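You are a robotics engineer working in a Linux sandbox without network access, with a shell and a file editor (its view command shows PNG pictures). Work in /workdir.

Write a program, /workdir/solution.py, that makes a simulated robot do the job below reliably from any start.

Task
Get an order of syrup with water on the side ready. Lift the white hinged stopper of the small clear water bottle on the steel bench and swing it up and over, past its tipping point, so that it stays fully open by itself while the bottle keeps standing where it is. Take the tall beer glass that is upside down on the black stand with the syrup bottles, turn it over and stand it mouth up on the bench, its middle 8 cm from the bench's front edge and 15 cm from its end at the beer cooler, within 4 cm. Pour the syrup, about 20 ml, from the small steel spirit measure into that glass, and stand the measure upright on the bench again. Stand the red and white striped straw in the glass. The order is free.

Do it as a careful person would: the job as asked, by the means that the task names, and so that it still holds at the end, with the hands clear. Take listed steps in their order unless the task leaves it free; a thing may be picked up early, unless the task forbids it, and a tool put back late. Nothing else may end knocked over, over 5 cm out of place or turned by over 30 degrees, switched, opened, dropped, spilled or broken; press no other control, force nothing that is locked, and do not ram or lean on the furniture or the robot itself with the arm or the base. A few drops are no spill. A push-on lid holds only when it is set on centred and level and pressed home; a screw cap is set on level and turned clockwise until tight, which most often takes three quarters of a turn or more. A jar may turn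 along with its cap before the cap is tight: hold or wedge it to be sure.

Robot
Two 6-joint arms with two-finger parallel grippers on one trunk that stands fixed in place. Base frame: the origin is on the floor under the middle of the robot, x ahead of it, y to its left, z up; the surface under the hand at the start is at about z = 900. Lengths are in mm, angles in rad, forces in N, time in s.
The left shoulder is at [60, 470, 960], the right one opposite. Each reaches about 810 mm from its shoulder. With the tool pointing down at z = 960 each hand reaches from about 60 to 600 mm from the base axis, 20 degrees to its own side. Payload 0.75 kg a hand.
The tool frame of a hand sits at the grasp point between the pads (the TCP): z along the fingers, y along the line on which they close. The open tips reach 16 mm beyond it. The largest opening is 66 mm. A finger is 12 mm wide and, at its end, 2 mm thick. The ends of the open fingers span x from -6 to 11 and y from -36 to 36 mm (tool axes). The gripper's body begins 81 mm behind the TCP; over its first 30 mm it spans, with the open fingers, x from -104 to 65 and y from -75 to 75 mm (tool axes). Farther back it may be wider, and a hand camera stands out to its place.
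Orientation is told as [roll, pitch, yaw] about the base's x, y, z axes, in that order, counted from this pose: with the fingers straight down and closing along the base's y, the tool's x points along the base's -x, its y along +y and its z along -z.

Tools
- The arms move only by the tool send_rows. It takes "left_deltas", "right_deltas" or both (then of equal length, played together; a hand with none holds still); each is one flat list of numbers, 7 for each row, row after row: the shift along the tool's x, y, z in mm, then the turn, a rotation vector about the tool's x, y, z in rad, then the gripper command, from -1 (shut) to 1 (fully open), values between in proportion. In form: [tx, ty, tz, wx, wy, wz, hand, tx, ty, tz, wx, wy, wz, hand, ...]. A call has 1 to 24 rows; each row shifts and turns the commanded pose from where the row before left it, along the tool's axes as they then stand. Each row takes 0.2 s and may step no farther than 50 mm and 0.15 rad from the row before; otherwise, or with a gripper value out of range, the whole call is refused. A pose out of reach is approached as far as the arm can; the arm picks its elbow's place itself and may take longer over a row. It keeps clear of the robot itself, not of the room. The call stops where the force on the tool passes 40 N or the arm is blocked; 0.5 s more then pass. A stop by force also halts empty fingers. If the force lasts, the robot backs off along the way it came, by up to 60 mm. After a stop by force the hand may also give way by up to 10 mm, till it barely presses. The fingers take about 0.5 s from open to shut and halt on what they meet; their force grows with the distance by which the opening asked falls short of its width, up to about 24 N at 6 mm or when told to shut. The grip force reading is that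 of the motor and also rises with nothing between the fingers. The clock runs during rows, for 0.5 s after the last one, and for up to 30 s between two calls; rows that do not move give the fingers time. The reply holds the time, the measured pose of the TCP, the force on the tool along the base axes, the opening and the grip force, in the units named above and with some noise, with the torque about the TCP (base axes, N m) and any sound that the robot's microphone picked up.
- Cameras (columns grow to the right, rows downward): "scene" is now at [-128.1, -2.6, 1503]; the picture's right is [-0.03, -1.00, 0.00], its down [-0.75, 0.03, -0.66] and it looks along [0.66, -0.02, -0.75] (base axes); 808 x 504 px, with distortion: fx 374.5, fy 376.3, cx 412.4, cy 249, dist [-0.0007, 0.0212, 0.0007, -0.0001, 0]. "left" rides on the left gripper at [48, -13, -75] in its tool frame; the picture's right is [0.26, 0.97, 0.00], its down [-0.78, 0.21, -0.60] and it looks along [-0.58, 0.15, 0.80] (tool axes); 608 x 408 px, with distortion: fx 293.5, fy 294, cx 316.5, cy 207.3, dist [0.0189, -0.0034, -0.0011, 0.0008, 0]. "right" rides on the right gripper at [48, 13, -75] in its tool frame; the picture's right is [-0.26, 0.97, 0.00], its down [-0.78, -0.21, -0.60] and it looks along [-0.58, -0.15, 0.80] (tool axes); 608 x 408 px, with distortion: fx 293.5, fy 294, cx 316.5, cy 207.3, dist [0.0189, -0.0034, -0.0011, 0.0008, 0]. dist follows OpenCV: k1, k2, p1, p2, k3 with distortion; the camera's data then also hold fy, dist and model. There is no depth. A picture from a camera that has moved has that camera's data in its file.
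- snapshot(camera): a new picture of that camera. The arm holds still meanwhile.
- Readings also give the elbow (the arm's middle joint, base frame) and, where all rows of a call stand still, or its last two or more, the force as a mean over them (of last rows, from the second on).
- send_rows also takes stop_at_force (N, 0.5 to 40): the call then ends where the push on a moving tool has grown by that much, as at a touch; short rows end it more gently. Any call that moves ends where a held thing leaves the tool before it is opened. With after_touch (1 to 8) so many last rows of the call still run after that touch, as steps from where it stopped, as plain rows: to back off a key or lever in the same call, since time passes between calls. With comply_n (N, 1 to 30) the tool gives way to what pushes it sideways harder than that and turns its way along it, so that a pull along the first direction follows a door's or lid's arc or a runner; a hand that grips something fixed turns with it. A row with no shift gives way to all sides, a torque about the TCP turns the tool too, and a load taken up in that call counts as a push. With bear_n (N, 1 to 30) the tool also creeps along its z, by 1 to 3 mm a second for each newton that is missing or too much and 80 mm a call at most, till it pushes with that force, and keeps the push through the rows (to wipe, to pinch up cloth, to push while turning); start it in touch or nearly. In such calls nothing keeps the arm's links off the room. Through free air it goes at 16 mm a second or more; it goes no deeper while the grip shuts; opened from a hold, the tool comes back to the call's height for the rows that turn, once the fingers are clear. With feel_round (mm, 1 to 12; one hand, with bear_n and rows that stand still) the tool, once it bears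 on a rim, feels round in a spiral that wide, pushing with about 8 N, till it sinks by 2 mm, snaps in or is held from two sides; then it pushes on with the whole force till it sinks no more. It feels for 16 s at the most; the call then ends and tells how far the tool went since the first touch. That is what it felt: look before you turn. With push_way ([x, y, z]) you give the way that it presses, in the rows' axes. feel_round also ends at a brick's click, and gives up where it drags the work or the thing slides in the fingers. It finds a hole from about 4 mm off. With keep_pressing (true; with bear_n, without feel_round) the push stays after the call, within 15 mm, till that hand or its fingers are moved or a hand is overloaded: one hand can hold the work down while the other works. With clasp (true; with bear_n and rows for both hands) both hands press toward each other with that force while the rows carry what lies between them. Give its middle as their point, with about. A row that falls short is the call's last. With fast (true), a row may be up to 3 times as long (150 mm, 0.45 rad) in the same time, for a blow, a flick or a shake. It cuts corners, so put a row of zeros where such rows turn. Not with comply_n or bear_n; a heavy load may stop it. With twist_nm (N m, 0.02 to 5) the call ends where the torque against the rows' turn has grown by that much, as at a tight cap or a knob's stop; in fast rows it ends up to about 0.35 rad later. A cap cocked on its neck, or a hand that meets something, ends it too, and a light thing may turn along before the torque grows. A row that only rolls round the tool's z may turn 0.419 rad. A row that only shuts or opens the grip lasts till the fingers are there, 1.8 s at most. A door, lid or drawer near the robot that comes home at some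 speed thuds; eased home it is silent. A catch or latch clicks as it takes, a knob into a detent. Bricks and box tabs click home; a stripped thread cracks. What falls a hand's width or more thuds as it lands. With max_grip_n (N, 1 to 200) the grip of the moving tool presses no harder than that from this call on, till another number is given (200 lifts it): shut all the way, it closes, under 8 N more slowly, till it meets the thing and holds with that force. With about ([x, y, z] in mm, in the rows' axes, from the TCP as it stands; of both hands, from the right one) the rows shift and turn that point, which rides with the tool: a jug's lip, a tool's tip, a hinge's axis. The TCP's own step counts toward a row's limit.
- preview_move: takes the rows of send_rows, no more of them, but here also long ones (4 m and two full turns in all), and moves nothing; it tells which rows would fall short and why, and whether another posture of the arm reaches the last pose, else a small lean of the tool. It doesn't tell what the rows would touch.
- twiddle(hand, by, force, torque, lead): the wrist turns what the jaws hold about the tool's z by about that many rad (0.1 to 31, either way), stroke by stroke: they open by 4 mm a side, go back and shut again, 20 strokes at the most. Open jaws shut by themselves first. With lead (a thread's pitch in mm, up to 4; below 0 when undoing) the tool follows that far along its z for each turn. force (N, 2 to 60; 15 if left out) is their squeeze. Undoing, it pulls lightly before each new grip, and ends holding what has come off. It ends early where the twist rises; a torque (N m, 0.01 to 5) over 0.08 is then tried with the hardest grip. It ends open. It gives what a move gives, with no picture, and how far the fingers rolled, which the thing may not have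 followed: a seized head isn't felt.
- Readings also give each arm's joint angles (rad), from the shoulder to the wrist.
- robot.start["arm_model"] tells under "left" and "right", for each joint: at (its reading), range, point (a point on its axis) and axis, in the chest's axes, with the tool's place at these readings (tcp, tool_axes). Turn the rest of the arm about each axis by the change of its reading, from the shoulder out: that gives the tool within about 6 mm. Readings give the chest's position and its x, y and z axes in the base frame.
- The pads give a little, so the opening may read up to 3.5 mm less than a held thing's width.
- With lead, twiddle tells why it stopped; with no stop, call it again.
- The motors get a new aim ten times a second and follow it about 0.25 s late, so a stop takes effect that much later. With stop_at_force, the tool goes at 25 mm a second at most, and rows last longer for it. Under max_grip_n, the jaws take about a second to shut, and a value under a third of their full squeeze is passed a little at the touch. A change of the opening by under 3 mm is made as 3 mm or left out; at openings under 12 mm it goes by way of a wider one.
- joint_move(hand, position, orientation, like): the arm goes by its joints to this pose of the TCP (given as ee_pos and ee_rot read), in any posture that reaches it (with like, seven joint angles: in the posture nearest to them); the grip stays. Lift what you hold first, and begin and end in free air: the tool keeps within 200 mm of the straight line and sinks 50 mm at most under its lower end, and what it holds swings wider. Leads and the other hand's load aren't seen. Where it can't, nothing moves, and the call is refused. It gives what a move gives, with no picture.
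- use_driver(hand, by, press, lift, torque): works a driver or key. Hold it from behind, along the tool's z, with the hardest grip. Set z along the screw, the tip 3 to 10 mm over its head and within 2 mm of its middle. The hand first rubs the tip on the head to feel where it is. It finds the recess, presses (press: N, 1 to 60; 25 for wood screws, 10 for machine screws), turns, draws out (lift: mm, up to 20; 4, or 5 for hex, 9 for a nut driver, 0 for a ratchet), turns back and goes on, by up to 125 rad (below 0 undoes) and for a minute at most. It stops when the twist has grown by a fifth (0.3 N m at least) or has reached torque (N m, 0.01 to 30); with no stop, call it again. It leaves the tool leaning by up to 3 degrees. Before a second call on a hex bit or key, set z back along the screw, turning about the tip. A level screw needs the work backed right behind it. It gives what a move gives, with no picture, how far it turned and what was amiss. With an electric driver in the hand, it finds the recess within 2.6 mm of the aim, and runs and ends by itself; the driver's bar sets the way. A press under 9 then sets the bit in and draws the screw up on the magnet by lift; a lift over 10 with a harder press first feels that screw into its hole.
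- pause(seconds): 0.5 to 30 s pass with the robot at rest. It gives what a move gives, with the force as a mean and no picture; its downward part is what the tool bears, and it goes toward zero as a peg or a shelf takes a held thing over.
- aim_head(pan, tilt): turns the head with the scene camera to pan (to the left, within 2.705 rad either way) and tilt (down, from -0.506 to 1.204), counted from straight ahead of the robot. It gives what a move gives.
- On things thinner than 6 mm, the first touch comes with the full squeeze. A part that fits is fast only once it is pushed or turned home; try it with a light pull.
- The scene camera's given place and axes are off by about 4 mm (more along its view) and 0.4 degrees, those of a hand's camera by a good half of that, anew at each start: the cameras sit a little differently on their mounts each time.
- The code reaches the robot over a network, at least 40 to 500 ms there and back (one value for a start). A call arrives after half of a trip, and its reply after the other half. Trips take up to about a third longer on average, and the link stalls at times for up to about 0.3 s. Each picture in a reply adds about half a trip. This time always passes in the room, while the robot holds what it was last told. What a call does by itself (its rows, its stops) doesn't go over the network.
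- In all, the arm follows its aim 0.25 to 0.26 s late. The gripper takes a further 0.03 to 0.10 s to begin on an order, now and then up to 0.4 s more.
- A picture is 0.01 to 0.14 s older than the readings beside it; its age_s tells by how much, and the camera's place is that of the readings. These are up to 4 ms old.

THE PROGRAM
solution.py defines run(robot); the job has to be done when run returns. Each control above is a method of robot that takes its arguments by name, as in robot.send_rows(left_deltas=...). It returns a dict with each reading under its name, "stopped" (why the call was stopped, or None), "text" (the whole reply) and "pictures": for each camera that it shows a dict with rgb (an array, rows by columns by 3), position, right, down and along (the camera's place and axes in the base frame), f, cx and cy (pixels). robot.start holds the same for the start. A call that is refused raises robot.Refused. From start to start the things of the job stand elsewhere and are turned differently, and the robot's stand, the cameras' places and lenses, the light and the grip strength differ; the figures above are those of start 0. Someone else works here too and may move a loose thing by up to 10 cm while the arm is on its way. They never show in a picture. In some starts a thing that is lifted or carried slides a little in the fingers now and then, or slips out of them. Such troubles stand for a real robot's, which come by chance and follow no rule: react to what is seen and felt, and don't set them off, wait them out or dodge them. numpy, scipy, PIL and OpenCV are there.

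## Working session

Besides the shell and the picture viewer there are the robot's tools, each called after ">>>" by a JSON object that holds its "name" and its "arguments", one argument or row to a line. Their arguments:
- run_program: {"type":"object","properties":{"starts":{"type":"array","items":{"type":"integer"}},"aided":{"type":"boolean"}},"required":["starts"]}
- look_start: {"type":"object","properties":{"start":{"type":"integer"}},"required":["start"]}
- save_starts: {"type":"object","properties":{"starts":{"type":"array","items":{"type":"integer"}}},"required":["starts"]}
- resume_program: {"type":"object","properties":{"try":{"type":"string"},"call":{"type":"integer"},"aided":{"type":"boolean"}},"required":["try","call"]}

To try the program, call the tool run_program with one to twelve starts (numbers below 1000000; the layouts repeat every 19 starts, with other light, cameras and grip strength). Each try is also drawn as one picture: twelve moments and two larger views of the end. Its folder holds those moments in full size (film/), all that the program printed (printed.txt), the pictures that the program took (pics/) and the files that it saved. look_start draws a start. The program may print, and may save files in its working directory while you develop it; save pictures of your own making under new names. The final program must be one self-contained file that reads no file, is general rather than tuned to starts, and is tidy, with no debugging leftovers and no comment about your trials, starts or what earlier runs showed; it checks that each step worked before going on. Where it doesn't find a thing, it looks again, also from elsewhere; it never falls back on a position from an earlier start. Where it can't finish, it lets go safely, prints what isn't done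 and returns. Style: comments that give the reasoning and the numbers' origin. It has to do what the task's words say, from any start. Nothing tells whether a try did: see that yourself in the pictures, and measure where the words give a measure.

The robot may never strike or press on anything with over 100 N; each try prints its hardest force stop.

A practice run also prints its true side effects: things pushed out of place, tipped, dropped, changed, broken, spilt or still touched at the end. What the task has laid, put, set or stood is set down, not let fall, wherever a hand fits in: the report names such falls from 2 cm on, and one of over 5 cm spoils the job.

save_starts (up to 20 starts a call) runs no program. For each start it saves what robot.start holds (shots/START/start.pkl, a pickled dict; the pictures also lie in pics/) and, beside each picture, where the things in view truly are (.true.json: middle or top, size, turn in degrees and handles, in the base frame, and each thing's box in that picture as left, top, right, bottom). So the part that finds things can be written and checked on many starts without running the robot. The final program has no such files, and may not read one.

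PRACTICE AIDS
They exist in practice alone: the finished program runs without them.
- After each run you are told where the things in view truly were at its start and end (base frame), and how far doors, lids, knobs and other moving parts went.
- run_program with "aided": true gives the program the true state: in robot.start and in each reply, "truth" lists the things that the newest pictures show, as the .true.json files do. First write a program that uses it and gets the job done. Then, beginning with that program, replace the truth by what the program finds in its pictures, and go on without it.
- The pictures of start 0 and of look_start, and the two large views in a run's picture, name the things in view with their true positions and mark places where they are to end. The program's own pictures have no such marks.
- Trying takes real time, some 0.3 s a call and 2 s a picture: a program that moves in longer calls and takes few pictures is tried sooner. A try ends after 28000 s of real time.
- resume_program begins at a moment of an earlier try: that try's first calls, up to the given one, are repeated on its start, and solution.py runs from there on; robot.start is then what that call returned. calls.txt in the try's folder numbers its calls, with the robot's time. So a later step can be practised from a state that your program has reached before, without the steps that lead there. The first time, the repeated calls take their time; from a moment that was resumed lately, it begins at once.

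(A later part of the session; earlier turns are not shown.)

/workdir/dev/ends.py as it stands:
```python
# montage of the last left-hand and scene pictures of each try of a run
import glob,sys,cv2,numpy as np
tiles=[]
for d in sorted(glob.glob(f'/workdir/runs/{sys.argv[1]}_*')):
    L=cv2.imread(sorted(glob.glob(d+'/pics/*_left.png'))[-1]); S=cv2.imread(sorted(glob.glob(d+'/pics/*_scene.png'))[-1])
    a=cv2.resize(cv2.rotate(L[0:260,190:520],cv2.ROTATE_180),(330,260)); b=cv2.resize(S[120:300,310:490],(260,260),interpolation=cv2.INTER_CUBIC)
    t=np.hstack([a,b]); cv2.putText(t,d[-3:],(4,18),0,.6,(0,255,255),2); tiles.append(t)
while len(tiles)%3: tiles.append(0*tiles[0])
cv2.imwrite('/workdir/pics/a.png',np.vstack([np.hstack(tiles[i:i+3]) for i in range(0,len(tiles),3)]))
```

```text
truly, at the start (base frame, mm): swing stopper middle [448.0, -20.0, 1143.0], turned to 0.0 degrees (shut 0.0, open 125.0); tall beer glass middle [538.0, 451.0, 979.0], turned 75.0 degrees; steel work bench top [620.0, -460.0, 900.0], turned -90.0 degrees; spirit measure middle [436.0, 194.0, 944.0], turned 106.0 degrees; paper straw middle [285.0, -140.0, 903.0], turned 96.0 degrees; black steel stand middle [733.0, 620.0, 450.0], turned -90.0 degrees; faceted tumbler middle [396.0, 601.0, 1021.0], turned -80.0 degrees; paper towel middle [419.0, 638.0, 971.0], its own corners [[346.0, 775.0, 973.0], [346.0, 519.0, 947.0], [492.0, 512.0, 950.0], [492.0, 775.0, 974.0]], 96% lying open; drip tray grid middle [419.0, 651.0, 970.0], turned -90.0 degrees; syrup bottle cap middle [616.0, 431.0, 1206.0], turned -48.0 degrees; peach syrup bottle middle [616.0, 431.0, 1058.0], turned -48.0 degrees; bar spoon middle [535.0, -360.0, 904.0], turned -90.0 degrees; syrup bottle cap middle [701.0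, 432.0, 1206.0], turned -28.0 degrees; braided beer hose middle [402.0, 512.0, 768.0]; tongs middle [625.0, -436.0, 915.0], turned -90.0 degrees; strawberry syrup bottle middle [701.0, 432.0, 1058.0], turned -28.0 degrees
truly, at the end (base frame, mm): swing stopper middle [424.0, -20.0, 1088.0], turned to 125.0 degrees (shut 0.0, open 125.0); tall beer glass middle [342.0, 138.0, 979.0], turned -3.0 degrees; spirit measure middle [436.0, 193.0, 944.0], turned 104.0 degrees; paper straw middle [334.0, 132.0, 1010.0], turned -137.0 degrees; black steel stand middle [733.0, 620.0, 450.0], turned -90.0 degrees; small water bottle middle [451.0, -21.0, 1023.0], turned -91.0 degrees; syrup bottle cap middle [616.0, 431.0, 1206.0], turned -48.0 degrees; card reader cancel key middle [555.0, 206.0, 925.0], slid to -0.0 (shut 0.0, open 2.0); card reader zero key middle [557.0, 190.0, 925.0], slid to -0.0 (shut 0.0, open 2.0); card reader seven key middle [571.0, 208.0, 928.0], slid to -0.0 (shut 0.0, open 2.0); card reader enter key middle [559.0, 173.0, 925.0], slid to -0.0 (shut 0.0, open 2.0); chilled water tap handle middle [403.0, 598.0, 1339.0], turned to 0.0 degrees (shut 0.0, open 48.0); card reader eight key middle [573.0, 192.0, 928.0], slid to -0.0 (shut 0.0, open 2.0); peach syrup bottle middle [616.0, 431.0, 1058.0], turned -48.0 degrees; card reader four key middle [587.0, 211.0, 931.0], slid to -0.0 (shut 0.0, open 2.0); faceted tumbler middle [396.0, 601.0, 1021.0], turned -80.0 degrees
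truly, parts that move: swing stopper turns from 0 (shut) to 125 (open) degrees: 0 at the start, 0 to 125 on the way, 125 at the end; chilled water tap handle turns from 0 (shut) to 48 (open) degrees: 0 at the start, 0 to 0 on the way, 0 at the end; card reader cancel key slides from 0 (shut) to 2 (open) mm: -0 at the start, -0 to -0 on the way, -0 at the end; card reader zero key slides from 0 (shut) to 2 (open) mm: -0 at the start, -0 to -0 on the way, -0 at the end; card reader enter key slides from 0 (shut) to 2 (open) mm: -0 at the start, -0 to -0 on the way, -0 at the end; card reader seven key slides from 0 (shut) to 2 (open) mm: -0 at the start, -0 to -0 on the way, -0 at the end; card reader eight key slides from 0 (shut) to 2 (open) mm: -0 at the start, -0 to -0 on the way, -0 at the end; top drawer slides from 0 (shut) to 475 (open) mm: 0 at the start, 0 to 0 on the way, 0 at the end
The order is ready.

start 239: the program ran to its end; ended at 460 s after 190 calls; force stops 0; side effects: none; picture: runs/048_start239/film.png
truly, at the start (base frame, mm): swing stopper middle [548.0, -20.0, 1143.0], turned to 0.0 degrees (shut 0.0, open 125.0); tall beer glass middle [638.0, 451.0, 979.0], turned 75.0 degrees; steel work bench top [720.0, -460.0, 900.0], turned -90.0 degrees; spirit measure middle [557.0, 175.0, 944.0], turned -104.0 degrees; paper straw middle [499.0, -156.0, 903.0], turned -39.0 degrees; black steel stand middle [834.0, 620.0, 450.0], turned -90.0 degrees; faceted tumbler middle [496.0, 601.0, 1021.0], turned -80.0 degrees; water flow lever middle [535.0, 563.0, 1274.0], turned to 80.0 degrees (shut 0.0, open 90.0); chilled water tap handle middle [503.0, 598.0, 1339.0], turned to 0.0 degrees (shut 0.0, open 48.0);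 beer flow lever middle [535.0, 648.0, 1274.0], turned to 80.0 degrees (shut 0.0, open 90.0); paper towel middle [519.0, 638.0, 971.0], its own corners [[446.0, 775.0, 973.0], [446.0, 519.0, 947.0], [592.0, 512.0, 950.0], [592.0, 775.0, 974.0]], 96% lying open; drip tray grid middle [519.0, 651.0, 970.0], turned -90.0 degrees; beer tap handle middle [503.0, 683.0, 1345.0], turned to 0.0 degrees (shut 0.0, open 48.0); syrup bottle cap middle [716.0, 431.0, 1206.0], turned -48.0 degrees; bar spoon middle [635.0, -360.0, 904.0], turned -90.0 degrees; peach syrup bottle middle [716.0, 431.0, 1058.0], turned -48.0 degrees
truly, at the end (base frame, mm): swing stopper middle [527.0, -18.0, 1088.0], turned to 125.0 degrees (shut 0.0, open 125.0); tall beer glass middle [441.0, 137.0, 979.0], turned -1.0 degrees; spirit measure middle [559.0, 174.0, 944.0], turned -103.0 degrees; paper straw middle [539.0, -64.0, 903.0], turned -38.0 degrees; black steel stand middle [834.0, 620.0, 450.0], turned -90.0 degrees; small water bottle middle [554.0, -19.0, 1023.0], turned -92.0 degrees; water flow lever middle [535.0, 563.0, 1274.0], turned to 80.0 degrees (shut 0.0, open 90.0); syrup bottle cap middle [716.0, 431.0, 1206.0], turned -48.0 degrees; card reader cancel key middle [655.0, 206.0, 925.0], slid to -0.0 (shut 0.0, open 2.0); card reader zero key middle [657.0, 190.0, 925.0], slid to -0.0 (shut 0.0, open 2.0); card reader seven key middle [671.0, 208.0, 928.0], slid to -0.0 (shut 0.0, open 2.0); card reader enter key middle [659.0, 173.0, 925.0], slid to -0.0 (shut 0.0, open 2.0); card reader eight key middle [673.0, 192.0, 928.0], slid to -0.0 (shut 0.0, open 2.0); card reader four key middle [687.0, 211.0, 931.0], slid to -0.0 (shut 0.0, open 2.0); chilled water tap handle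 middle [503.0, 598.0, 1339.0], turned to 0.0 degrees (shut 0.0, open 48.0); peach syrup bottle middle [716.0, 431.0, 1058.0], turned -48.0 degrees
truly, parts that move: swing stopper turns from 0 (shut) to 125 (open) degrees: 0 at the start, 0 to 125 on the way, 125 at the end; water flow lever turns from 0 (shut) to 90 (open) degrees: 80 at the start, 80 to 80 on the way, 80 at the end; chilled water tap handle turns from 0 (shut) to 48 (open) degrees: 0 at the start, 0 to 0 on the way, 0 at the end; beer flow lever turns from 0 (shut) to 90 (open) degrees: 80 at the start, 80 to 80 on the way, 80 at the end; beer tap handle turns from 0 (shut) to 48 (open) degrees: 0 at the start, 0 to 0 on the way, 0 at the end; card reader seven key slides from 0 (shut) to 2 (open) mm: -0 at the start, -0 to -0 on the way, -0 at the end; card reader eight key slides from 0 (shut) to 2 (open) mm: -0 at the start, -0 to -0 on the way, -0 at the end; card reader nine key slides from 0 (shut) to 2 (open) mm: -0 at the start, -0 to -0 on the way, -0 at the end
Breaking off stand_straw: the straw isn't where it was.
Breaking off stand_straw: there is no clear way to take the straw.
Breaking off stand_straw: there is no clear way to take the straw.
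Breaking off stand_straw: there is no clear way to take the straw.
Breaking off stand_straw: there is no clear way to take the straw.
Not done: the straw stands in the glass.

start 240: the program ran to its end; ended at 482 s after 202 calls; force stops 0; side effects: none; picture: runs/048_start240/film.png
truly, at the start (base frame, mm): swing stopper middle [498.0, -20.0, 1143.0], turned to 0.0 degrees (shut 0.0, open 125.0); tall beer glass middle [588.0, 451.0, 979.0], turned 75.0 degrees; steel work bench top [670.0, -460.0, 900.0], turned -90.0 degrees; spirit measure middle [466.0, 191.0, 944.0], turned -95.0 degrees; paper straw middle [371.0, -46.0, 903.0], turned 152.0 degrees; black steel stand middle [784.0, 620.0, 450.0], turned -90.0 degrees; water flow lever middle [485.0, 563.0, 1274.0], turned to 80.0 degrees (shut 0.0, open 90.0); faceted tumbler middle [446.0, 601.0, 1021.0], turned -80.0 degrees; chilled water tap handle middle [453.0, 598.0, 1339.0], turned to 0.0 degrees (shut 0.0, open 48.0); paper towel middle [469.0, 638.0, 971.0], its own corners [[396.0, 775.0, 973.0], [396.0, 519.0, 947.0], [542.0, 512.0, 950.0], [542.0, 775.0, 974.0]], 96% lying open; drip tray grid middle [469.0, 651.0, 970.0], turned -90.0 degrees; beer tap handle middle [453.0, 683.0, 1345.0], turned to 0.0 degrees (shut 0.0, open 48.0); syrup bottle cap middle [666.0, 431.0, 1206.0], turned -48.0 degrees; bar spoon middle [585.0, -360.0, 904.0], turned -90.0 degrees; peach syrup bottle middle [666.0, 431.0, 1058.0], turned -48.0 degrees; braided beer hose middle [452.0, 512.0, 768.0]
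truly, at the end (base frame, mm): swing stopper middle [473.0, -20.0, 1088.0], turned to 125.0 degrees (shut 0.0, open 125.0); tall beer glass middle [391.0, 138.0, 979.0], turned -9.0 degrees; spirit measure middle [467.0, 190.0, 944.0], turned -98.0 degrees; paper straw middle [393.0, 135.0, 1011.0], turned 47.0 degrees; black steel stand middle [784.0, 620.0, 450.0], turned -90.0 degrees; small water bottle middle [500.0, -21.0, 1023.0], turned -92.0 degrees; syrup bottle cap middle [666.0, 431.0, 1206.0], turned -48.0 degrees; card reader cancel key middle [605.0, 206.0, 925.0], slid to -0.0 (shut 0.0, open 2.0); card reader zero key middle [607.0, 190.0, 925.0], slid to -0.0 (shut 0.0, open 2.0); card reader seven key middle [621.0, 208.0, 928.0], slid to -0.0 (shut 0.0, open 2.0); card reader enter key middle [609.0, 173.0, 925.0], slid to -0.0 (shut 0.0, open 2.0); card reader eight key middle [623.0, 192.0, 928.0], slid to -0.0 (shut 0.0, open 2.0); chilled water tap handle middle [453.0, 598.0, 1339.0], turned to 0.0 degrees (shut 0.0, open 48.0); card reader four key middle [637.0, 211.0, 931.0], slid to -0.0 (shut 0.0, open 2.0); peach syrup bottle middle [666.0, 431.0, 1058.0], turned -48.0 degrees; card reader nine key middle [626.0, 176.0, 928.0], slid to -0.0 (shut 0.0, open 2.0)
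truly, parts that move: swing stopper turns from 0 (shut) to 125 (open) degrees: 0 at the start, 0 to 125 on the way, 125 at the end; water flow lever turns from 0 (shut) to 90 (open) degrees: 80 at the start, 80 to 80 on the way, 80 at the end; chilled water tap handle turns from 0 (shut) to 48 (open) degrees: 0 at the start, 0 to 0 on the way, 0 at the end; beer tap handle turns from 0 (shut) to 48 (open) degrees: 0 at the start, 0 to 0 on the way, 0 at the end; card reader cancel key slides from 0 (shut) to 2 (open) mm: -0 at the start, -0 to -0 on the way, -0 at the end; card reader zero key slides from 0 (shut) to 2 (open) mm: -0 at the start, -0 to -0 on the way, -0 at the end; card reader enter key slides from 0 (shut) to 2 (open) mm: -0 at the start, -0 to -0 on the way, -0 at the end; card reader seven key slides from 0 (shut) to 2 (open) mm: -0 at the start, -0 to -0 on the way, -0 at the end
Breaking off stand_straw: the straw isn't where it was.
The order is ready.

start 241: the program ran to its end; ended at 391 s after 190 calls; force stops 0; side effects: none; picture: runs/048_start241/film.png
truly, at the start (base frame, mm): swing stopper middle [548.0, -20.0, 1143.0], turned to 0.0 degrees (shut 0.0, open 125.0); tall beer glass middle [638.0, 451.0, 979.0], turned 75.0 degrees; steel work bench top [720.0, -460.0, 900.0], turned -90.0 degrees; spirit measure middle [568.0, 199.0, 944.0], turned 0.0 degrees; paper straw middle [444.0, -39.0, 903.0], turned -123.0 degrees; black steel stand middle [834.0, 620.0, 450.0], turned -90.0 degrees; faceted tumbler middle [496.0, 601.0, 1021.0], turned -80.0 degrees; water flow lever middle [535.0, 563.0, 1274.0], turned to 80.0 degrees (shut 0.0, open 90.0); paper towel middle [519.0, 638.0, 971.0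], its own corners [[446.0, 775.0, 973.0], [446.0, 519.0, 947.0], [592.0, 512.0, 950.0], [592.0, 775.0, 974.0]], 96% lying open; drip tray grid middle [519.0, 651.0, 970.0], turned -90.0 degrees; syrup bottle cap middle [716.0, 431.0, 1206.0], turned -48.0 degrees; bar spoon middle [635.0, -360.0, 904.0], turned -90.0 degrees; peach syrup bottle middle [716.0, 431.0, 1058.0], turned -48.0 degrees; braided beer hose middle [502.0, 512.0, 768.0]
truly, at the end (base frame, mm): swing stopper middle [526.0, -19.0, 1088.0], turned to 125.0 degrees (shut 0.0, open 125.0); tall beer glass middle [438.0, 140.0, 979.0], turned -3.0 degrees; spirit measure middle [569.0, 198.0, 944.0], turned 2.0 degrees; paper straw middle [430.0, 133.0, 1010.0], turned -145.0 degrees; black steel stand middle [834.0, 620.0, 450.0], turned -90.0 degrees; small water bottle middle [553.0, -22.0, 1023.0], turned -96.0 degrees; syrup bottle cap middle [716.0, 431.0, 1206.0], turned -48.0 degrees; card reader cancel key middle [655.0, 206.0, 925.0], slid to -0.0 (shut 0.0, open 2.0); card reader zero key middle [657.0, 190.0, 925.0], slid to -0.0 (shut 0.0, open 2.0); card reader seven key middle [671.0, 208.0, 928.0], slid to -0.0 (shut 0.0, open 2.0); chilled water tap handle middle [503.0, 598.0, 1339.0], turned to 0.0 degrees (shut 0.0, open 48.0); card reader enter key middle [659.0, 173.0, 925.0], slid to -0.0 (shut 0.0, open 2.0); card reader eight key middle [673.0, 192.0, 928.0], slid to -0.0 (shut 0.0, open 2.0); peach syrup bottle middle [716.0, 431.0, 1058.0], turned -48.0 degrees; card reader four key middle [687.0, 211.0, 931.0], slid to -0.0 (shut 0.0, open 2.0); faceted tumbler middle [496.0, 601.0, 1021.0], turned -80.0 degrees
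truly, parts that move: swing stopper turns from 0 (shut) to 125 (open) degrees: 0 at the start, 0 to 125 on the way, 125 at the end; water flow lever turns from 0 (shut) to 90 (open) degrees: 80 at the start, 80 to 80 on the way, 80 at the end; chilled water tap handle turns from 0 (shut) to 48 (open) degrees: 0 at the start, 0 to 0 on the way, 0 at the end; beer flow lever turns from 0 (shut) to 90 (open) degrees: 80 at the start, 80 to 80 on the way, 80 at the end; beer tap handle turns from 0 (shut) to 48 (open) degrees: 0 at the start, 0 to 0 on the way, 0 at the end; card reader zero key slides from 0 (shut) to 2 (open) mm: -0 at the start, -0 to -0 on the way, -0 at the end; card reader enter key slides from 0 (shut) to 2 (open) mm: -0 at the start, -0 to -0 on the way, -0 at the end; card reader eight key slides from 0 (shut) to 2 (open) mm: -0 at the start, -0 to -0 on the way, -0 at the end
The order is ready.

start 242: the program ran to its end; ended at 445 s after 175 calls; force stops 0; side effects: none; picture: runs/048_start242/film.png
truly, at the start (base frame, mm): swing stopper middle [448.0, -70.0, 1143.0], turned to 0.0 degrees (shut 0.0, open 125.0); tall beer glass middle [538.0, 401.0, 979.0], turned 75.0 degrees; steel work bench top [620.0, -510.0, 900.0], turned -90.0 degrees; spirit measure middle [466.0, 134.0, 944.0], turned 64.0 degrees; paper straw middle [317.0, -212.0, 903.0], turned -164.0 degrees; black steel stand middle [733.0, 570.0, 450.0], turned -90.0 degrees; water flow lever middle [435.0, 513.0, 1274.0], turned to 80.0 degrees (shut 0.0, open 90.0); faceted tumbler middle [396.0, 551.0, 1021.0], turned -80.0 degrees; paper towel middle [419.0, 588.0, 971.0], its own corners [[346.0, 725.0, 973.0], [346.0, 469.0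, 947.0], [492.0, 462.0, 950.0], [492.0, 725.0, 974.0]], 96% lying open; drip tray grid middle [419.0, 601.0, 970.0], turned -90.0 degrees; syrup bottle cap middle [616.0, 381.0, 1206.0], turned -48.0 degrees; bar spoon middle [535.0, -410.0, 904.0], turned -90.0 degrees; peach syrup bottle middle [616.0, 381.0, 1058.0], turned -48.0 degrees; braided beer hose middle [402.0, 462.0, 768.0]; tongs middle [625.0, -486.0, 915.0], turned -90.0 degrees; bucket bail middle [356.0, 595.0, 771.0], turned to -0.0 degrees (shut 0.0, open 170.0)
truly, at the end (base frame, mm): swing stopper middle [423.0, -71.0, 1088.0], turned to 125.0 degrees (shut 0.0, open 125.0); tall beer glass middle [342.0, 89.0, 979.0], turned -1.0 degrees; spirit measure middle [467.0, 132.0, 944.0], turned 63.0 degrees; paper straw middle [330.0, 86.0, 1010.0], turned -157.0 degrees; black steel stand middle [733.0, 570.0, 450.0], turned -90.0 degrees; small water bottle middle [450.0, -71.0, 1023.0], turned -90.0 degrees; syrup bottle cap middle [616.0, 381.0, 1206.0], turned -48.0 degrees; card reader cancel key middle [555.0, 156.0, 925.0], slid to -0.0 (shut 0.0, open 2.0); card reader zero key middle [557.0, 140.0, 925.0], slid to -0.0 (shut 0.0, open 2.0); card reader seven key middle [571.0, 158.0, 928.0], slid to -0.0 (shut 0.0, open 2.0); card reader enter key middle [559.0, 123.0, 925.0], slid to -0.0 (shut 0.0, open 2.0); chilled water tap handle middle [403.0, 548.0, 1339.0], turned to 0.0 degrees (shut 0.0, open 48.0); card reader eight key middle [573.0, 142.0, 928.0], slid to -0.0 (shut 0.0, open 2.0); peach syrup bottle middle [616.0, 381.0, 1058.0], turned -48.0 degrees; card reader four key middle [587.0, 161.0, 931.0], slid to -0.0 (shut 0.0, open 2.0); faceted tumbler middle [396.0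, 551.0, 1021.0], turned -80.0 degrees
truly, parts that move: swing stopper turns from 0 (shut) to 125 (open) degrees: 0 at the start, 0 to 125 on the way, 125 at the end; water flow lever turns from 0 (shut) to 90 (open) degrees: 80 at the start, 80 to 80 on the way, 80 at the end; bucket bail turns from 0 (shut) to 170 (open) degrees: -0 at the start, -0 to -0 on the way, -0 at the end; chilled water tap handle turns from 0 (shut) to 48 (open) degrees: 0 at the start, 0 to 0 on the way, 0 at the end; beer tap handle turns from 0 (shut) to 48 (open) degrees: 0 at the start, 0 to 0 on the way, 0 at the end; card reader enter key slides from 0 (shut) to 2 (open) mm: -0 at the start, -0 to -0 on the way, -0 at the end; card reader seven key slides from 0 (shut) to 2 (open) mm: -0 at the start, -0 to -0 on the way, -0 at the end; top drawer slides from 0 (shut) to 475 (open) mm: 0 at the start, 0 to 0 on the way, 0 at the end
The order is ready.

start 243: the program ran to its end; ended at 509 s after 213 calls; force stops 0; side effects: none; picture: runs/048_start243/film.png
truly, at the start (base frame, mm): swing stopper middle [448.0, -20.0, 1143.0], turned to 0.0 degrees (shut 0.0, open 125.0); tall beer glass middle [538.0, 451.0, 979.0], turned 75.0 degrees; steel work bench top [620.0, -460.0, 900.0], turned -90.0 degrees; spirit measure middle [460.0, 72.0, 944.0], turned 145.0 degrees; paper straw middle [297.0, -19.0, 903.0], turned 76.0 degrees; black steel stand middle [733.0, 620.0, 450.0], turned -90.0 degrees; faceted tumbler middle [396.0, 601.0, 1021.0], turned -80.0 degrees; paper towel middle [419.0, 638.0, 971.0], its own corners [[346.0, 775.0, 973.0], [346.0, 519.0, 947.0], [492.0, 512.0, 950.0], [492.0, 775.0, 974.0]], 96% lying open; drip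 tray grid middle [419.0, 651.0, 970.0], turned -90.0 degrees; syrup bottle cap middle [616.0, 431.0, 1206.0], turned -48.0 degrees; peach syrup bottle middle [616.0, 431.0, 1058.0], turned -48.0 degrees; bar spoon middle [535.0, -360.0, 904.0], turned -90.0 degrees; syrup bottle cap middle [701.0, 432.0, 1206.0], turned -28.0 degrees; braided beer hose middle [402.0, 512.0, 768.0]; tongs middle [625.0, -436.0, 915.0], turned -90.0 degrees; strawberry syrup bottle middle [701.0, 432.0, 1058.0], turned -28.0 degrees
truly, at the end (base frame, mm): swing stopper middle [422.0, -23.0, 1088.0], turned to 125.0 degrees (shut 0.0, open 125.0); tall beer glass middle [339.0, 138.0, 979.0], turned -4.0 degrees; spirit measure middle [447.0, 201.0, 944.0], turned 146.0 degrees; paper straw middle [331.0, 131.0, 1010.0], turned 31.0 degrees; black steel stand middle [733.0, 620.0, 450.0], turned -90.0 degrees; small water bottle middle [448.0, -23.0, 1023.0], turned -91.0 degrees; syrup bottle cap middle [616.0, 431.0, 1206.0], turned -48.0 degrees; card reader cancel key middle [555.0, 206.0, 925.0], slid to -0.0 (shut 0.0, open 2.0); card reader zero key middle [557.0, 190.0, 925.0], slid to -0.0 (shut 0.0, open 2.0); card reader seven key middle [571.0, 208.0, 928.0], slid to -0.0 (shut 0.0, open 2.0); card reader enter key middle [559.0, 173.0, 925.0], slid to -0.0 (shut 0.0, open 2.0); card reader eight key middle [573.0, 192.0, 928.0], slid to -0.0 (shut 0.0, open 2.0); chilled water tap handle middle [403.0, 598.0, 1339.0], turned to 0.0 degrees (shut 0.0, open 48.0); card reader four key middle [587.0, 211.0, 931.0], slid to -0.0 (shut 0.0, open 2.0); peach syrup bottle middle [616.0, 431.0, 1058.0], turned -48.0 degrees; card reader nine key middle [576.0, 176.0, 928.0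], slid to -0.0 (shut 0.0, open 2.0)
truly, parts that move: swing stopper turns from 0 (shut) to 125 (open) degrees: 0 at the start, 0 to 125 on the way, 125 at the end; water flow lever turns from 0 (shut) to 90 (open) degrees: 80 at the start, 80 to 80 on the way, 80 at the end; chilled water tap handle turns from 0 (shut) to 48 (open) degrees: 0 at the start, 0 to 0 on the way, 0 at the end; card reader cancel key slides from 0 (shut) to 2 (open) mm: -0 at the start, -0 to -0 on the way, -0 at the end; card reader zero key slides from 0 (shut) to 2 (open) mm: -0 at the start, -0 to -0 on the way, -0 at the end; card reader enter key slides from 0 (shut) to 2 (open) mm: -0 at the start, -0 to -0 on the way, -0 at the end; card reader seven key slides from 0 (shut) to 2 (open) mm: -0 at the start, -0 to -0 on the way, -0 at the end; card reader eight key slides from 0 (shut) to 2 (open) mm: -0 at the start, -0 to -0 on the way, -0 at the end
The order is ready.

start 244: the program ran to its end; ended at 501 s after 215 calls; force stops 0; side effects: none; picture: runs/048_start244/film.png
truly, at the start (base frame, mm): swing stopper middle [448.0, -20.0, 1143.0], turned to 0.0 degrees (shut 0.0, open 125.0); tall beer glass middle [538.0, 451.0, 979.0], turned 75.0 degrees; steel work bench top [620.0, -460.0, 900.0], turned -90.0 degrees; spirit measure middle [487.0, 111.0, 944.0], turned -135.0 degrees; paper straw middle [297.0, -108.0, 903.0], turned -90.0 degrees; black steel stand middle [733.0, 620.0, 450.0], turned -90.0 degrees; water flow lever middle [435.0, 563.0, 1274.0], turned to 80.0 degrees (shut 0.0, open 90.0); faceted tumbler middle [396.0, 601.0, 1021.0], turned -80.0 degrees; paper towel middle [419.0, 638.0, 971.0], its own corners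 [[346.0, 775.0, 973.0], [346.0, 519.0, 947.0], [492.0, 512.0, 950.0], [492.0, 775.0, 974.0]], 96% lying open; drip tray grid middle [419.0, 651.0, 970.0], turned -90.0 degrees; syrup bottle cap middle [616.0, 431.0, 1206.0], turned -48.0 degrees; peach syrup bottle middle [616.0, 431.0, 1058.0], turned -48.0 degrees; bar spoon middle [535.0, -360.0, 904.0], turned -90.0 degrees; syrup bottle cap middle [701.0, 432.0, 1206.0], turned -28.0 degrees; braided beer hose middle [402.0, 512.0, 768.0]; tongs middle [625.0, -436.0, 915.0], turned -90.0 degrees
truly, at the end (base frame, mm): swing stopper middle [424.0, -20.0, 1088.0], turned to 125.0 degrees (shut 0.0, open 125.0); tall beer glass middle [340.0, 138.0, 979.0], turned -10.0 degrees; spirit measure middle [448.0, 203.0, 944.0], turned -133.0 degrees; paper straw middle [329.0, 132.0, 1010.0], turned -140.0 degrees; black steel stand middle [733.0, 620.0, 450.0], turned -90.0 degrees; small water bottle middle [451.0, -21.0, 1023.0], turned -92.0 degrees; syrup bottle cap middle [616.0, 431.0, 1206.0], turned -48.0 degrees; card reader cancel key middle [555.0, 206.0, 925.0], slid to -0.0 (shut 0.0, open 2.0); card reader zero key middle [557.0, 190.0, 925.0], slid to -0.0 (shut 0.0, open 2.0); card reader seven key middle [571.0, 208.0, 928.0], slid to -0.0 (shut 0.0, open 2.0); chilled water tap handle middle [403.0, 598.0, 1339.0], turned to 0.0 degrees (shut 0.0, open 48.0); card reader enter key middle [559.0, 173.0, 925.0], slid to -0.0 (shut 0.0, open 2.0); card reader eight key middle [573.0, 192.0, 928.0], slid to -0.0 (shut 0.0, open 2.0); peach syrup bottle middle [616.0, 431.0, 1058.0], turned -48.0 degrees; card reader four key middle [587.0, 211.0, 931.0], slid to -0.0 (shut 0.0, open 2.0); faceted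 tumbler middle [396.0, 601.0, 1021.0], turned -80.0 degrees
truly, parts that move: swing stopper turns from 0 (shut) to 125 (open) degrees: 0 at the start, 0 to 125 on the way, 125 at the end; water flow lever turns from 0 (shut) to 90 (open) degrees: 80 at the start, 80 to 80 on the way, 80 at the end; chilled water tap handle turns from 0 (shut) to 48 (open) degrees: 0 at the start, 0 to 0 on the way, 0 at the end; card reader cancel key slides from 0 (shut) to 2 (open) mm: -0 at the start, -0 to -0 on the way, -0 at the end; card reader zero key slides from 0 (shut) to 2 (open) mm: -0 at the start, -0 to -0 on the way, -0 at the end; card reader enter key slides from 0 (shut) to 2 (open) mm: -0 at the start, -0 to -0 on the way, -0 at the end; card reader seven key slides from 0 (shut) to 2 (open) mm: -0 at the start, -0 to -0 on the way, -0 at the end; top drawer slides from 0 (shut) to 475 (open) mm: 0 at the start, 0 to 0 on the way, 0 at the end
The order is ready.

start 245: the program ran to its end; ended at 449 s after 210 calls; force stops 0; side effects: none; picture: runs/048_start245/film.png
truly, at the start (base frame, mm): swing stopper middle [448.0, -20.0, 1143.0], turned to 0.0 degrees (shut 0.0, open 125.0); tall beer glass middle [538.0, 451.0, 979.0], turned 75.0 degrees; steel work bench top [620.0, -460.0, 900.0], turned -90.0 degrees; spirit measure middle [429.0, 73.0, 944.0], turned -54.0 degrees; paper straw middle [335.0, -141.0, 903.0], turned -7.0 degrees; black steel stand middle [733.0, 620.0, 450.0], turned -90.0 degrees; water flow lever middle [435.0, 563.0, 1274.0], turned to 80.0 degrees (shut 0.0, open 90.0); faceted tumbler middle [396.0, 601.0, 1021.0], turned -80.0 degrees; paper towel middle [419.0, 638.0, 971.0], its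 own corners [[346.0, 775.0, 973.0], [346.0, 519.0, 947.0], [492.0, 512.0, 950.0], [492.0, 775.0, 974.0]], 96% lying open; drip tray grid middle [419.0, 651.0, 970.0], turned -90.0 degrees; syrup bottle cap middle [616.0, 431.0, 1206.0], turned -48.0 degrees; peach syrup bottle middle [616.0, 431.0, 1058.0], turned -48.0 degrees; bar spoon middle [535.0, -360.0, 904.0], turned -90.0 degrees; syrup bottle cap middle [701.0, 432.0, 1206.0], turned -28.0 degrees; braided beer hose middle [402.0, 512.0, 768.0]; tongs middle [625.0, -436.0, 915.0], turned -90.0 degrees
truly, at the end (base frame, mm): swing stopper middle [423.0, -20.0, 1088.0], turned to 125.0 degrees (shut 0.0, open 125.0); tall beer glass middle [338.0, 137.0, 979.0], turned -5.0 degrees; spirit measure middle [449.0, 202.0, 944.0], turned -43.0 degrees; paper straw middle [331.0, 129.0, 1010.0], turned 34.0 degrees; black steel stand middle [733.0, 620.0, 450.0], turned -90.0 degrees; small water bottle middle [450.0, -20.0, 1023.0], turned -92.0 degrees; syrup bottle cap middle [616.0, 431.0, 1206.0], turned -48.0 degrees; card reader cancel key middle [555.0, 206.0, 925.0], slid to -0.0 (shut 0.0, open 2.0); card reader zero key middle [557.0, 190.0, 925.0], slid to -0.0 (shut 0.0, open 2.0); card reader seven key middle [571.0, 208.0, 928.0], slid to -0.0 (shut 0.0, open 2.0); card reader enter key middle [559.0, 173.0, 925.0], slid to -0.0 (shut 0.0, open 2.0); card reader eight key middle [573.0, 192.0, 928.0], slid to -0.0 (shut 0.0, open 2.0); chilled water tap handle middle [403.0, 598.0, 1339.0], turned to 0.0 degrees (shut 0.0, open 48.0); peach syrup bottle middle [616.0, 431.0, 1058.0], turned -48.0 degrees; card reader four key middle [587.0, 211.0, 931.0], slid to -0.0 (shut 0.0, open 2.0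); faceted tumbler middle [396.0, 601.0, 1021.0], turned -80.0 degrees
truly, parts that move: swing stopper turns from 0 (shut) to 125 (open) degrees: 0 at the start, 0 to 125 on the way, 125 at the end; water flow lever turns from 0 (shut) to 90 (open) degrees: 80 at the start, 80 to 80 on the way, 80 at the end; chilled water tap handle turns from 0 (shut) to 48 (open) degrees: 0 at the start, 0 to 0 on the way, 0 at the end; beer tap handle turns from 0 (shut) to 48 (open) degrees: 0 at the start, 0 to 0 on the way, 0 at the end; card reader cancel key slides from 0 (shut) to 2 (open) mm: -0 at the start, -0 to -0 on the way, -0 at the end; card reader zero key slides from 0 (shut) to 2 (open) mm: -0 at the start, -0 to -0 on the way, -0 at the end; card reader enter key slides from 0 (shut) to 2 (open) mm: -0 at the start, -0 to -0 on the way, -0 at the end; card reader seven key slides from 0 (shut) to 2 (open) mm: -0 at the start, -0 to -0 on the way, -0 at the end
The order is ready.

start 246: the program ran to its end; ended at 451 s after 189 calls; force stops 0; side effects: none; picture: runs/048_start246/film.png
truly, at the start (base frame, mm): swing stopper middle [548.0, -20.0, 1143.0], turned to 0.0 degrees (shut 0.0, open 125.0); tall beer glass middle [638.0, 451.0, 979.0], turned 75.0 degrees; steel work bench top [720.0, -460.0, 900.0], turned -90.0 degrees; spirit measure middle [592.0, 154.0, 944.0], turned -38.0 degrees; paper straw middle [420.0, -104.0, 903.0], turned 174.0 degrees; black steel stand middle [834.0, 620.0, 450.0], turned -90.0 degrees; faceted tumbler middle [496.0, 601.0, 1021.0], turned -80.0 degrees; water flow lever middle [535.0, 563.0, 1274.0], turned to 80.0 degrees (shut 0.0, open 90.0); paper towel middle [519.0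, 638.0, 971.0], its own corners [[446.0, 775.0, 973.0], [446.0, 519.0, 947.0], [592.0, 512.0, 950.0], [592.0, 775.0, 974.0]], 96% lying open; drip tray grid middle [519.0, 651.0, 970.0], turned -90.0 degrees; syrup bottle cap middle [716.0, 431.0, 1206.0], turned -48.0 degrees; bar spoon middle [635.0, -360.0, 904.0], turned -90.0 degrees; peach syrup bottle middle [716.0, 431.0, 1058.0], turned -48.0 degrees; braided beer hose middle [502.0, 512.0, 768.0]
truly, at the end (base frame, mm): swing stopper middle [529.0, -15.0, 1088.0], turned to 125.0 degrees (shut 0.0, open 125.0); tall beer glass middle [439.0, 138.0, 979.0], turned 4.0 degrees; spirit measure middle [548.0, 202.0, 944.0], turned -48.0 degrees; paper straw middle [438.0, 127.0, 1010.0], turned -108.0 degrees; black steel stand middle [834.0, 620.0, 450.0], turned -90.0 degrees; small water bottle middle [556.0, -17.0, 1023.0], turned -94.0 degrees; water flow lever middle [535.0, 563.0, 1274.0], turned to 80.0 degrees (shut 0.0, open 90.0); syrup bottle cap middle [716.0, 431.0, 1206.0], turned -48.0 degrees; card reader cancel key middle [655.0, 206.0, 925.0], slid to -0.0 (shut 0.0, open 2.0); card reader zero key middle [657.0, 190.0, 925.0], slid to -0.0 (shut 0.0, open 2.0); card reader seven key middle [671.0, 208.0, 928.0], slid to -0.0 (shut 0.0, open 2.0); card reader enter key middle [659.0, 173.0, 925.0], slid to -0.0 (shut 0.0, open 2.0); card reader eight key middle [673.0, 192.0, 928.0], slid to -0.0 (shut 0.0, open 2.0); chilled water tap handle middle [503.0, 598.0, 1339.0], turned to 0.0 degrees (shut 0.0, open 48.0); peach syrup bottle middle [716.0, 431.0, 1058.0], turned -48.0 degrees; card reader four key middle [687.0, 211.0, 931.0], slid to -0.0 (shut 0.0, open 2.0)
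truly, parts that move: swing stopper turns from 0 (shut) to 125 (open) degrees: 0 at the start, 0 to 125 on the way, 125 at the end; water flow lever turns from 0 (shut) to 90 (open) degrees: 80 at the start, 80 to 80 on the way, 80 at the end; chilled water tap handle turns from 0 (shut) to 48 (open) degrees: 0 at the start, 0 to 0 on the way, 0 at the end; beer flow lever turns from 0 (shut) to 90 (open) degrees: 80 at the start, 80 to 80 on the way, 80 at the end; beer tap handle turns from 0 (shut) to 48 (open) degrees: 0 at the start, 0 to 0 on the way, 0 at the end; card reader cancel key slides from 0 (shut) to 2 (open) mm: -0 at the start, -0 to -0 on the way, -0 at the end; card reader enter key slides from 0 (shut) to 2 (open) mm: -0 at the start, -0 to -0 on the way, -0 at the end; card reader seven key slides from 0 (shut) to 2 (open) mm: -0 at the start, -0 to -0 on the way, -0 at the end
The order is ready.
```

```bash
cd /workdir/dev && python3 ends.py 048; python3 vol.py 048; cmp final_g.py ../solution.py && echo same; ls /workdir; wc -l parts/*.py
```

```text
235 width 43.0 depth 11.5 -> 17 ml
236 width 42.9 depth 14.9 -> 22 ml
237 width 44.3 depth 14.5 -> 22 ml
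238 width 45.9 depth 18.4 -> 30 ml
239 width 40.4 depth 13.8 -> 18 ml
240 width 44.5 depth 15.0 -> 23 ml
241 width 43.1 depth 14.4 -> 21 ml
242 width 47.8 depth 15.7 -> 28 ml
243 width 43.5 depth 16.2 -> 24 ml
244 width 45.3 depth 16.2 -> 26 ml
245 width 44.7 depth 15.5 -> 24 ml
246 width 45.1 depth 14.7 -> 24 ml
same
dev
pics
runs
shots
solution.py
start0
tab.py
  151 parts/a_base.py
  328 parts/b_arm.py
  173 parts/c_calib.py
   23 parts/d_find.py
  181 parts/d_round.py
   69 parts/d_stopper.py
   93 parts/d_straw.py
  124 parts/e_room.py
   30 parts/e_room_eyes.py
  286 parts/f_job.py
   70 parts/g_stopper.py
   74 parts/h_glass.py
  122 parts/i_syrup.py
  128 parts/j_straw.py
   82 parts/k_run.py
 1934 total
```

```bash
cd /workdir/dev && cat parts/j_straw.py
```

```text
# --- The straw -----------------------------------------------------------------------------

STRAW_FORCE = 8.0  # more would crush the paper
STRAW_DEPTH = GLASS.height - GLASS_FLOOR - 5  # it is let go 5 over the glass's floor
# Grips as (lean away from the straw, roll). The second lot pinch it with a corner of the pads or
# show the camera less of it, so they are for when it lies close to the bottle or the glass.
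STRAW_GRIPS = [[(0, 0), (15, 0), (-15, 0)],
               [(30, 0), (45, 0), (0, 180), (15, 180), (-15, 180), (30, 180), (45, 180)]]


def inserting_poses(job, foot, axis, yaw, depths):
    """The hand's poses for the straw's foot at these depths under the rim; foot and axis are in tool axes.

    The straw passes through the middle of the mouth. It enters at a slant, which spares the arm
    60 of its reach, and straightens so that its foot stays within 9 of the glass's axis.
    """
    poses = []
    for depth in depths:
        slant = min(np.radians(20), np.arctan2(9, depth))
        tool = level(yaw, axis, np.degrees(slant))
        tip = job.glass + (GLASS.height - depth) * UP + max(depth, 0) * np.tan(slant) * heading(yaw)
        poses.append((tip - tool @ foot, tool))
    return poses


def insertion(job, arm, foot, axis):
    """The best heading for putting the straw in, as (merit, yaw, joints over the glass)."""
    options = [(-np.inf, None, None)]
    for yaw in yaw_of(job.glass - arm.model_points[1]) + np.array([-25, -15, -35, 15, 25, 35]):
        poses = inserting_poses(job, foot, axis, yaw, [-35, 0, 25, 60, 100, STRAW_DEPTH])
        merit, path = job.room.rate(arm, poses + [back(poses[-1], 60)], STRAW.opening, ("other arm",), load=NO_LOAD)
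        if path:  # a nearly straight elbow trails and sags more, and has no reach left for corrections
            options.append((merit - 80 * max(0.0, 0.9 - np.min(path, 0)[2]), yaw, path[0]))
    return max(options, key=lambda option: option[0])


def straw_grasp(middle, axis, lean, roll):
    """The pose with the fingertips on the bench, astride the straw near the end that axis points to."""
    return STRAW.grasp(middle - STRAW.height / 2 * axis, axis, aim(yaw_of(-axis), 90 - lean, roll))


def plan_straw(job):
    """The hand, the end and the grip with the most room for taking the straw and for putting it in.

    Each earlier try of a grip halves its merit, so that what has failed isn't just repeated.
    """
    (middle, way), options = job.straw, []
    for grips in STRAW_GRIPS:
        for arm, grip in product((job.right, job.left), grips):
            place, tool = straw_grasp(middle, way, *grip)
            later = insertion(job, arm, tool.T @ (middle - STRAW.height / 2 * way - place), tool.T @ way)[0]
            for axis in (way, -way):
                grasp = straw_grasp(middle, axis, *grip)
                merit, path = job.room.rate(arm, [raised(grasp, 60), grasp], STRAW.opening,
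                                            ("bench", "straw", "other arm"))
                merit = min(merit, later + 8) - abs(grip[0]) / 5
                options.append((merit / 2 ** job.straw_tries[arm.side, grip], arm, axis, grip, path))
        if max(option[0] for option in options) >= 8:
            break
    return pick_best(options, 0, "take the straw")


def take_straw(job):
    middle, (arm, axis, grip, path) = job.straw[0], plan_straw(job)
    print('   straw plan', arm.side, axis, grip)  #D
    job.straw_tries[arm.side, grip] += 1
    arm.set_gap(STRAW.opening)
    job.room.travel(arm, path[0])
    arm.line(*raised(straw_grasp(middle, axis, *grip), 20), 50)
    seen, way, score = find_lying_straw(job.look("scene", arm.side), job.corner)
    print('   straw again', seen - middle, way, round(score, 2))  #D
    way *= np.sign(way @ axis)
    if score < SIGHTED["straw"] or np.linalg.norm(seen - middle) > MOVED or angle_between(way, axis) > 10:
        raise Trouble("the straw isn't where it was")
    grasp = straw_grasp(seen, way, *grip)
    if grasp[0][0] > job.corner[0] + 5 and grasp[0][1] < job.corner[1] - 5:
        arm.touch_down(*raised(grasp, 6 * abs(grasp[1][2, 0])), 8)  # leaning tips, 12 wide, meet it by a corner
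    else:  # the end overhangs; only the fingertips meet, so any deeper the straw would be squeezed out
        arm.touch_down(*raised(grasp, -2), 0)
    for _ in range(5):  # the light grip can't drag the tips over the bench, so the hand eases off till they shut
        if arm.set_gap(0, STRAW_FORCE, 5) <= STRAW.gaps[1]:
            break
        arm.line(*raised(arm.pose(), 0.7), 10, learn=0)
    arm.take(STRAW, seen - STRAW.height / 2 * way, way, STRAW_FORCE)
    arm.line(*raised(arm.pose(), 60), 60)
    return arm


def watch_straw(arm, views):
    """Sees from the side how the straw lies in the fingers; tells whether it has slid."""
    before = arm.foot
    foot, axis, score = find_held_straw(views, *arm.held(), arm.pose()[1])
    print('   watch', foot - arm.held()[0], angle_between(axis, arm.held()[1]), round(score, 2), arm.robot.T.get('paper straw', {}).get('centre'))  #D
    if score >= SIGHTED["straw"]:
        arm.hold(STRAW, foot, axis)
    return np.linalg.norm(arm.foot - before) > 10


def stand_straw(job):
    """The holding hand hides the straw from its own camera and the scene's, so the other hand watches."""
    arm = take_straw(job)
    watcher, side = (job.left, -1) if arm is job.right else (job.right, 1)
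    yaw, joints = pick_best([insertion(job, arm, arm.foot, arm.axis)], -5, "put the straw in")
    job.room.travel(arm, joints)
    with suppress(Trouble):  # its lookout shows the straw too, only less squarely
        yaws = yaw + side * np.array([90, 70, 110, 50])
        job.point_camera(watcher, job.glass + 190 * UP, 290, yaws, [(15, 180), (50, 0)])
    for _ in range(5):
        views = job.look(watcher.side, "scene")
        slid = watch_straw(arm, views[:1])
        job.check_glass(views)
        arm.go(*inserting_poses(job, arm.foot, arm.axis, yaw, [-20])[0], speed=40, within=2)
        if slid:
            continue
        poses = inserting_poses(job, arm.foot, arm.axis, yaw, -20 + (STRAW_DEPTH + 20) * ease(28))
        arm.sweep(poses)
        watch_straw(arm, job.look(watcher.side))
        if np.linalg.norm((arm.held()[0] - job.glass)[:2]) < GLASS.radii[0]:
            break
        arm.sweep(poses[::-1])
    else:
        raise Trouble("the straw doesn't go into the glass")
    arm.release(STRAW.opening)
    arm.line(*back(arm.pose(), 60), 50)
    arm.release()
    job.straw_in = True
```

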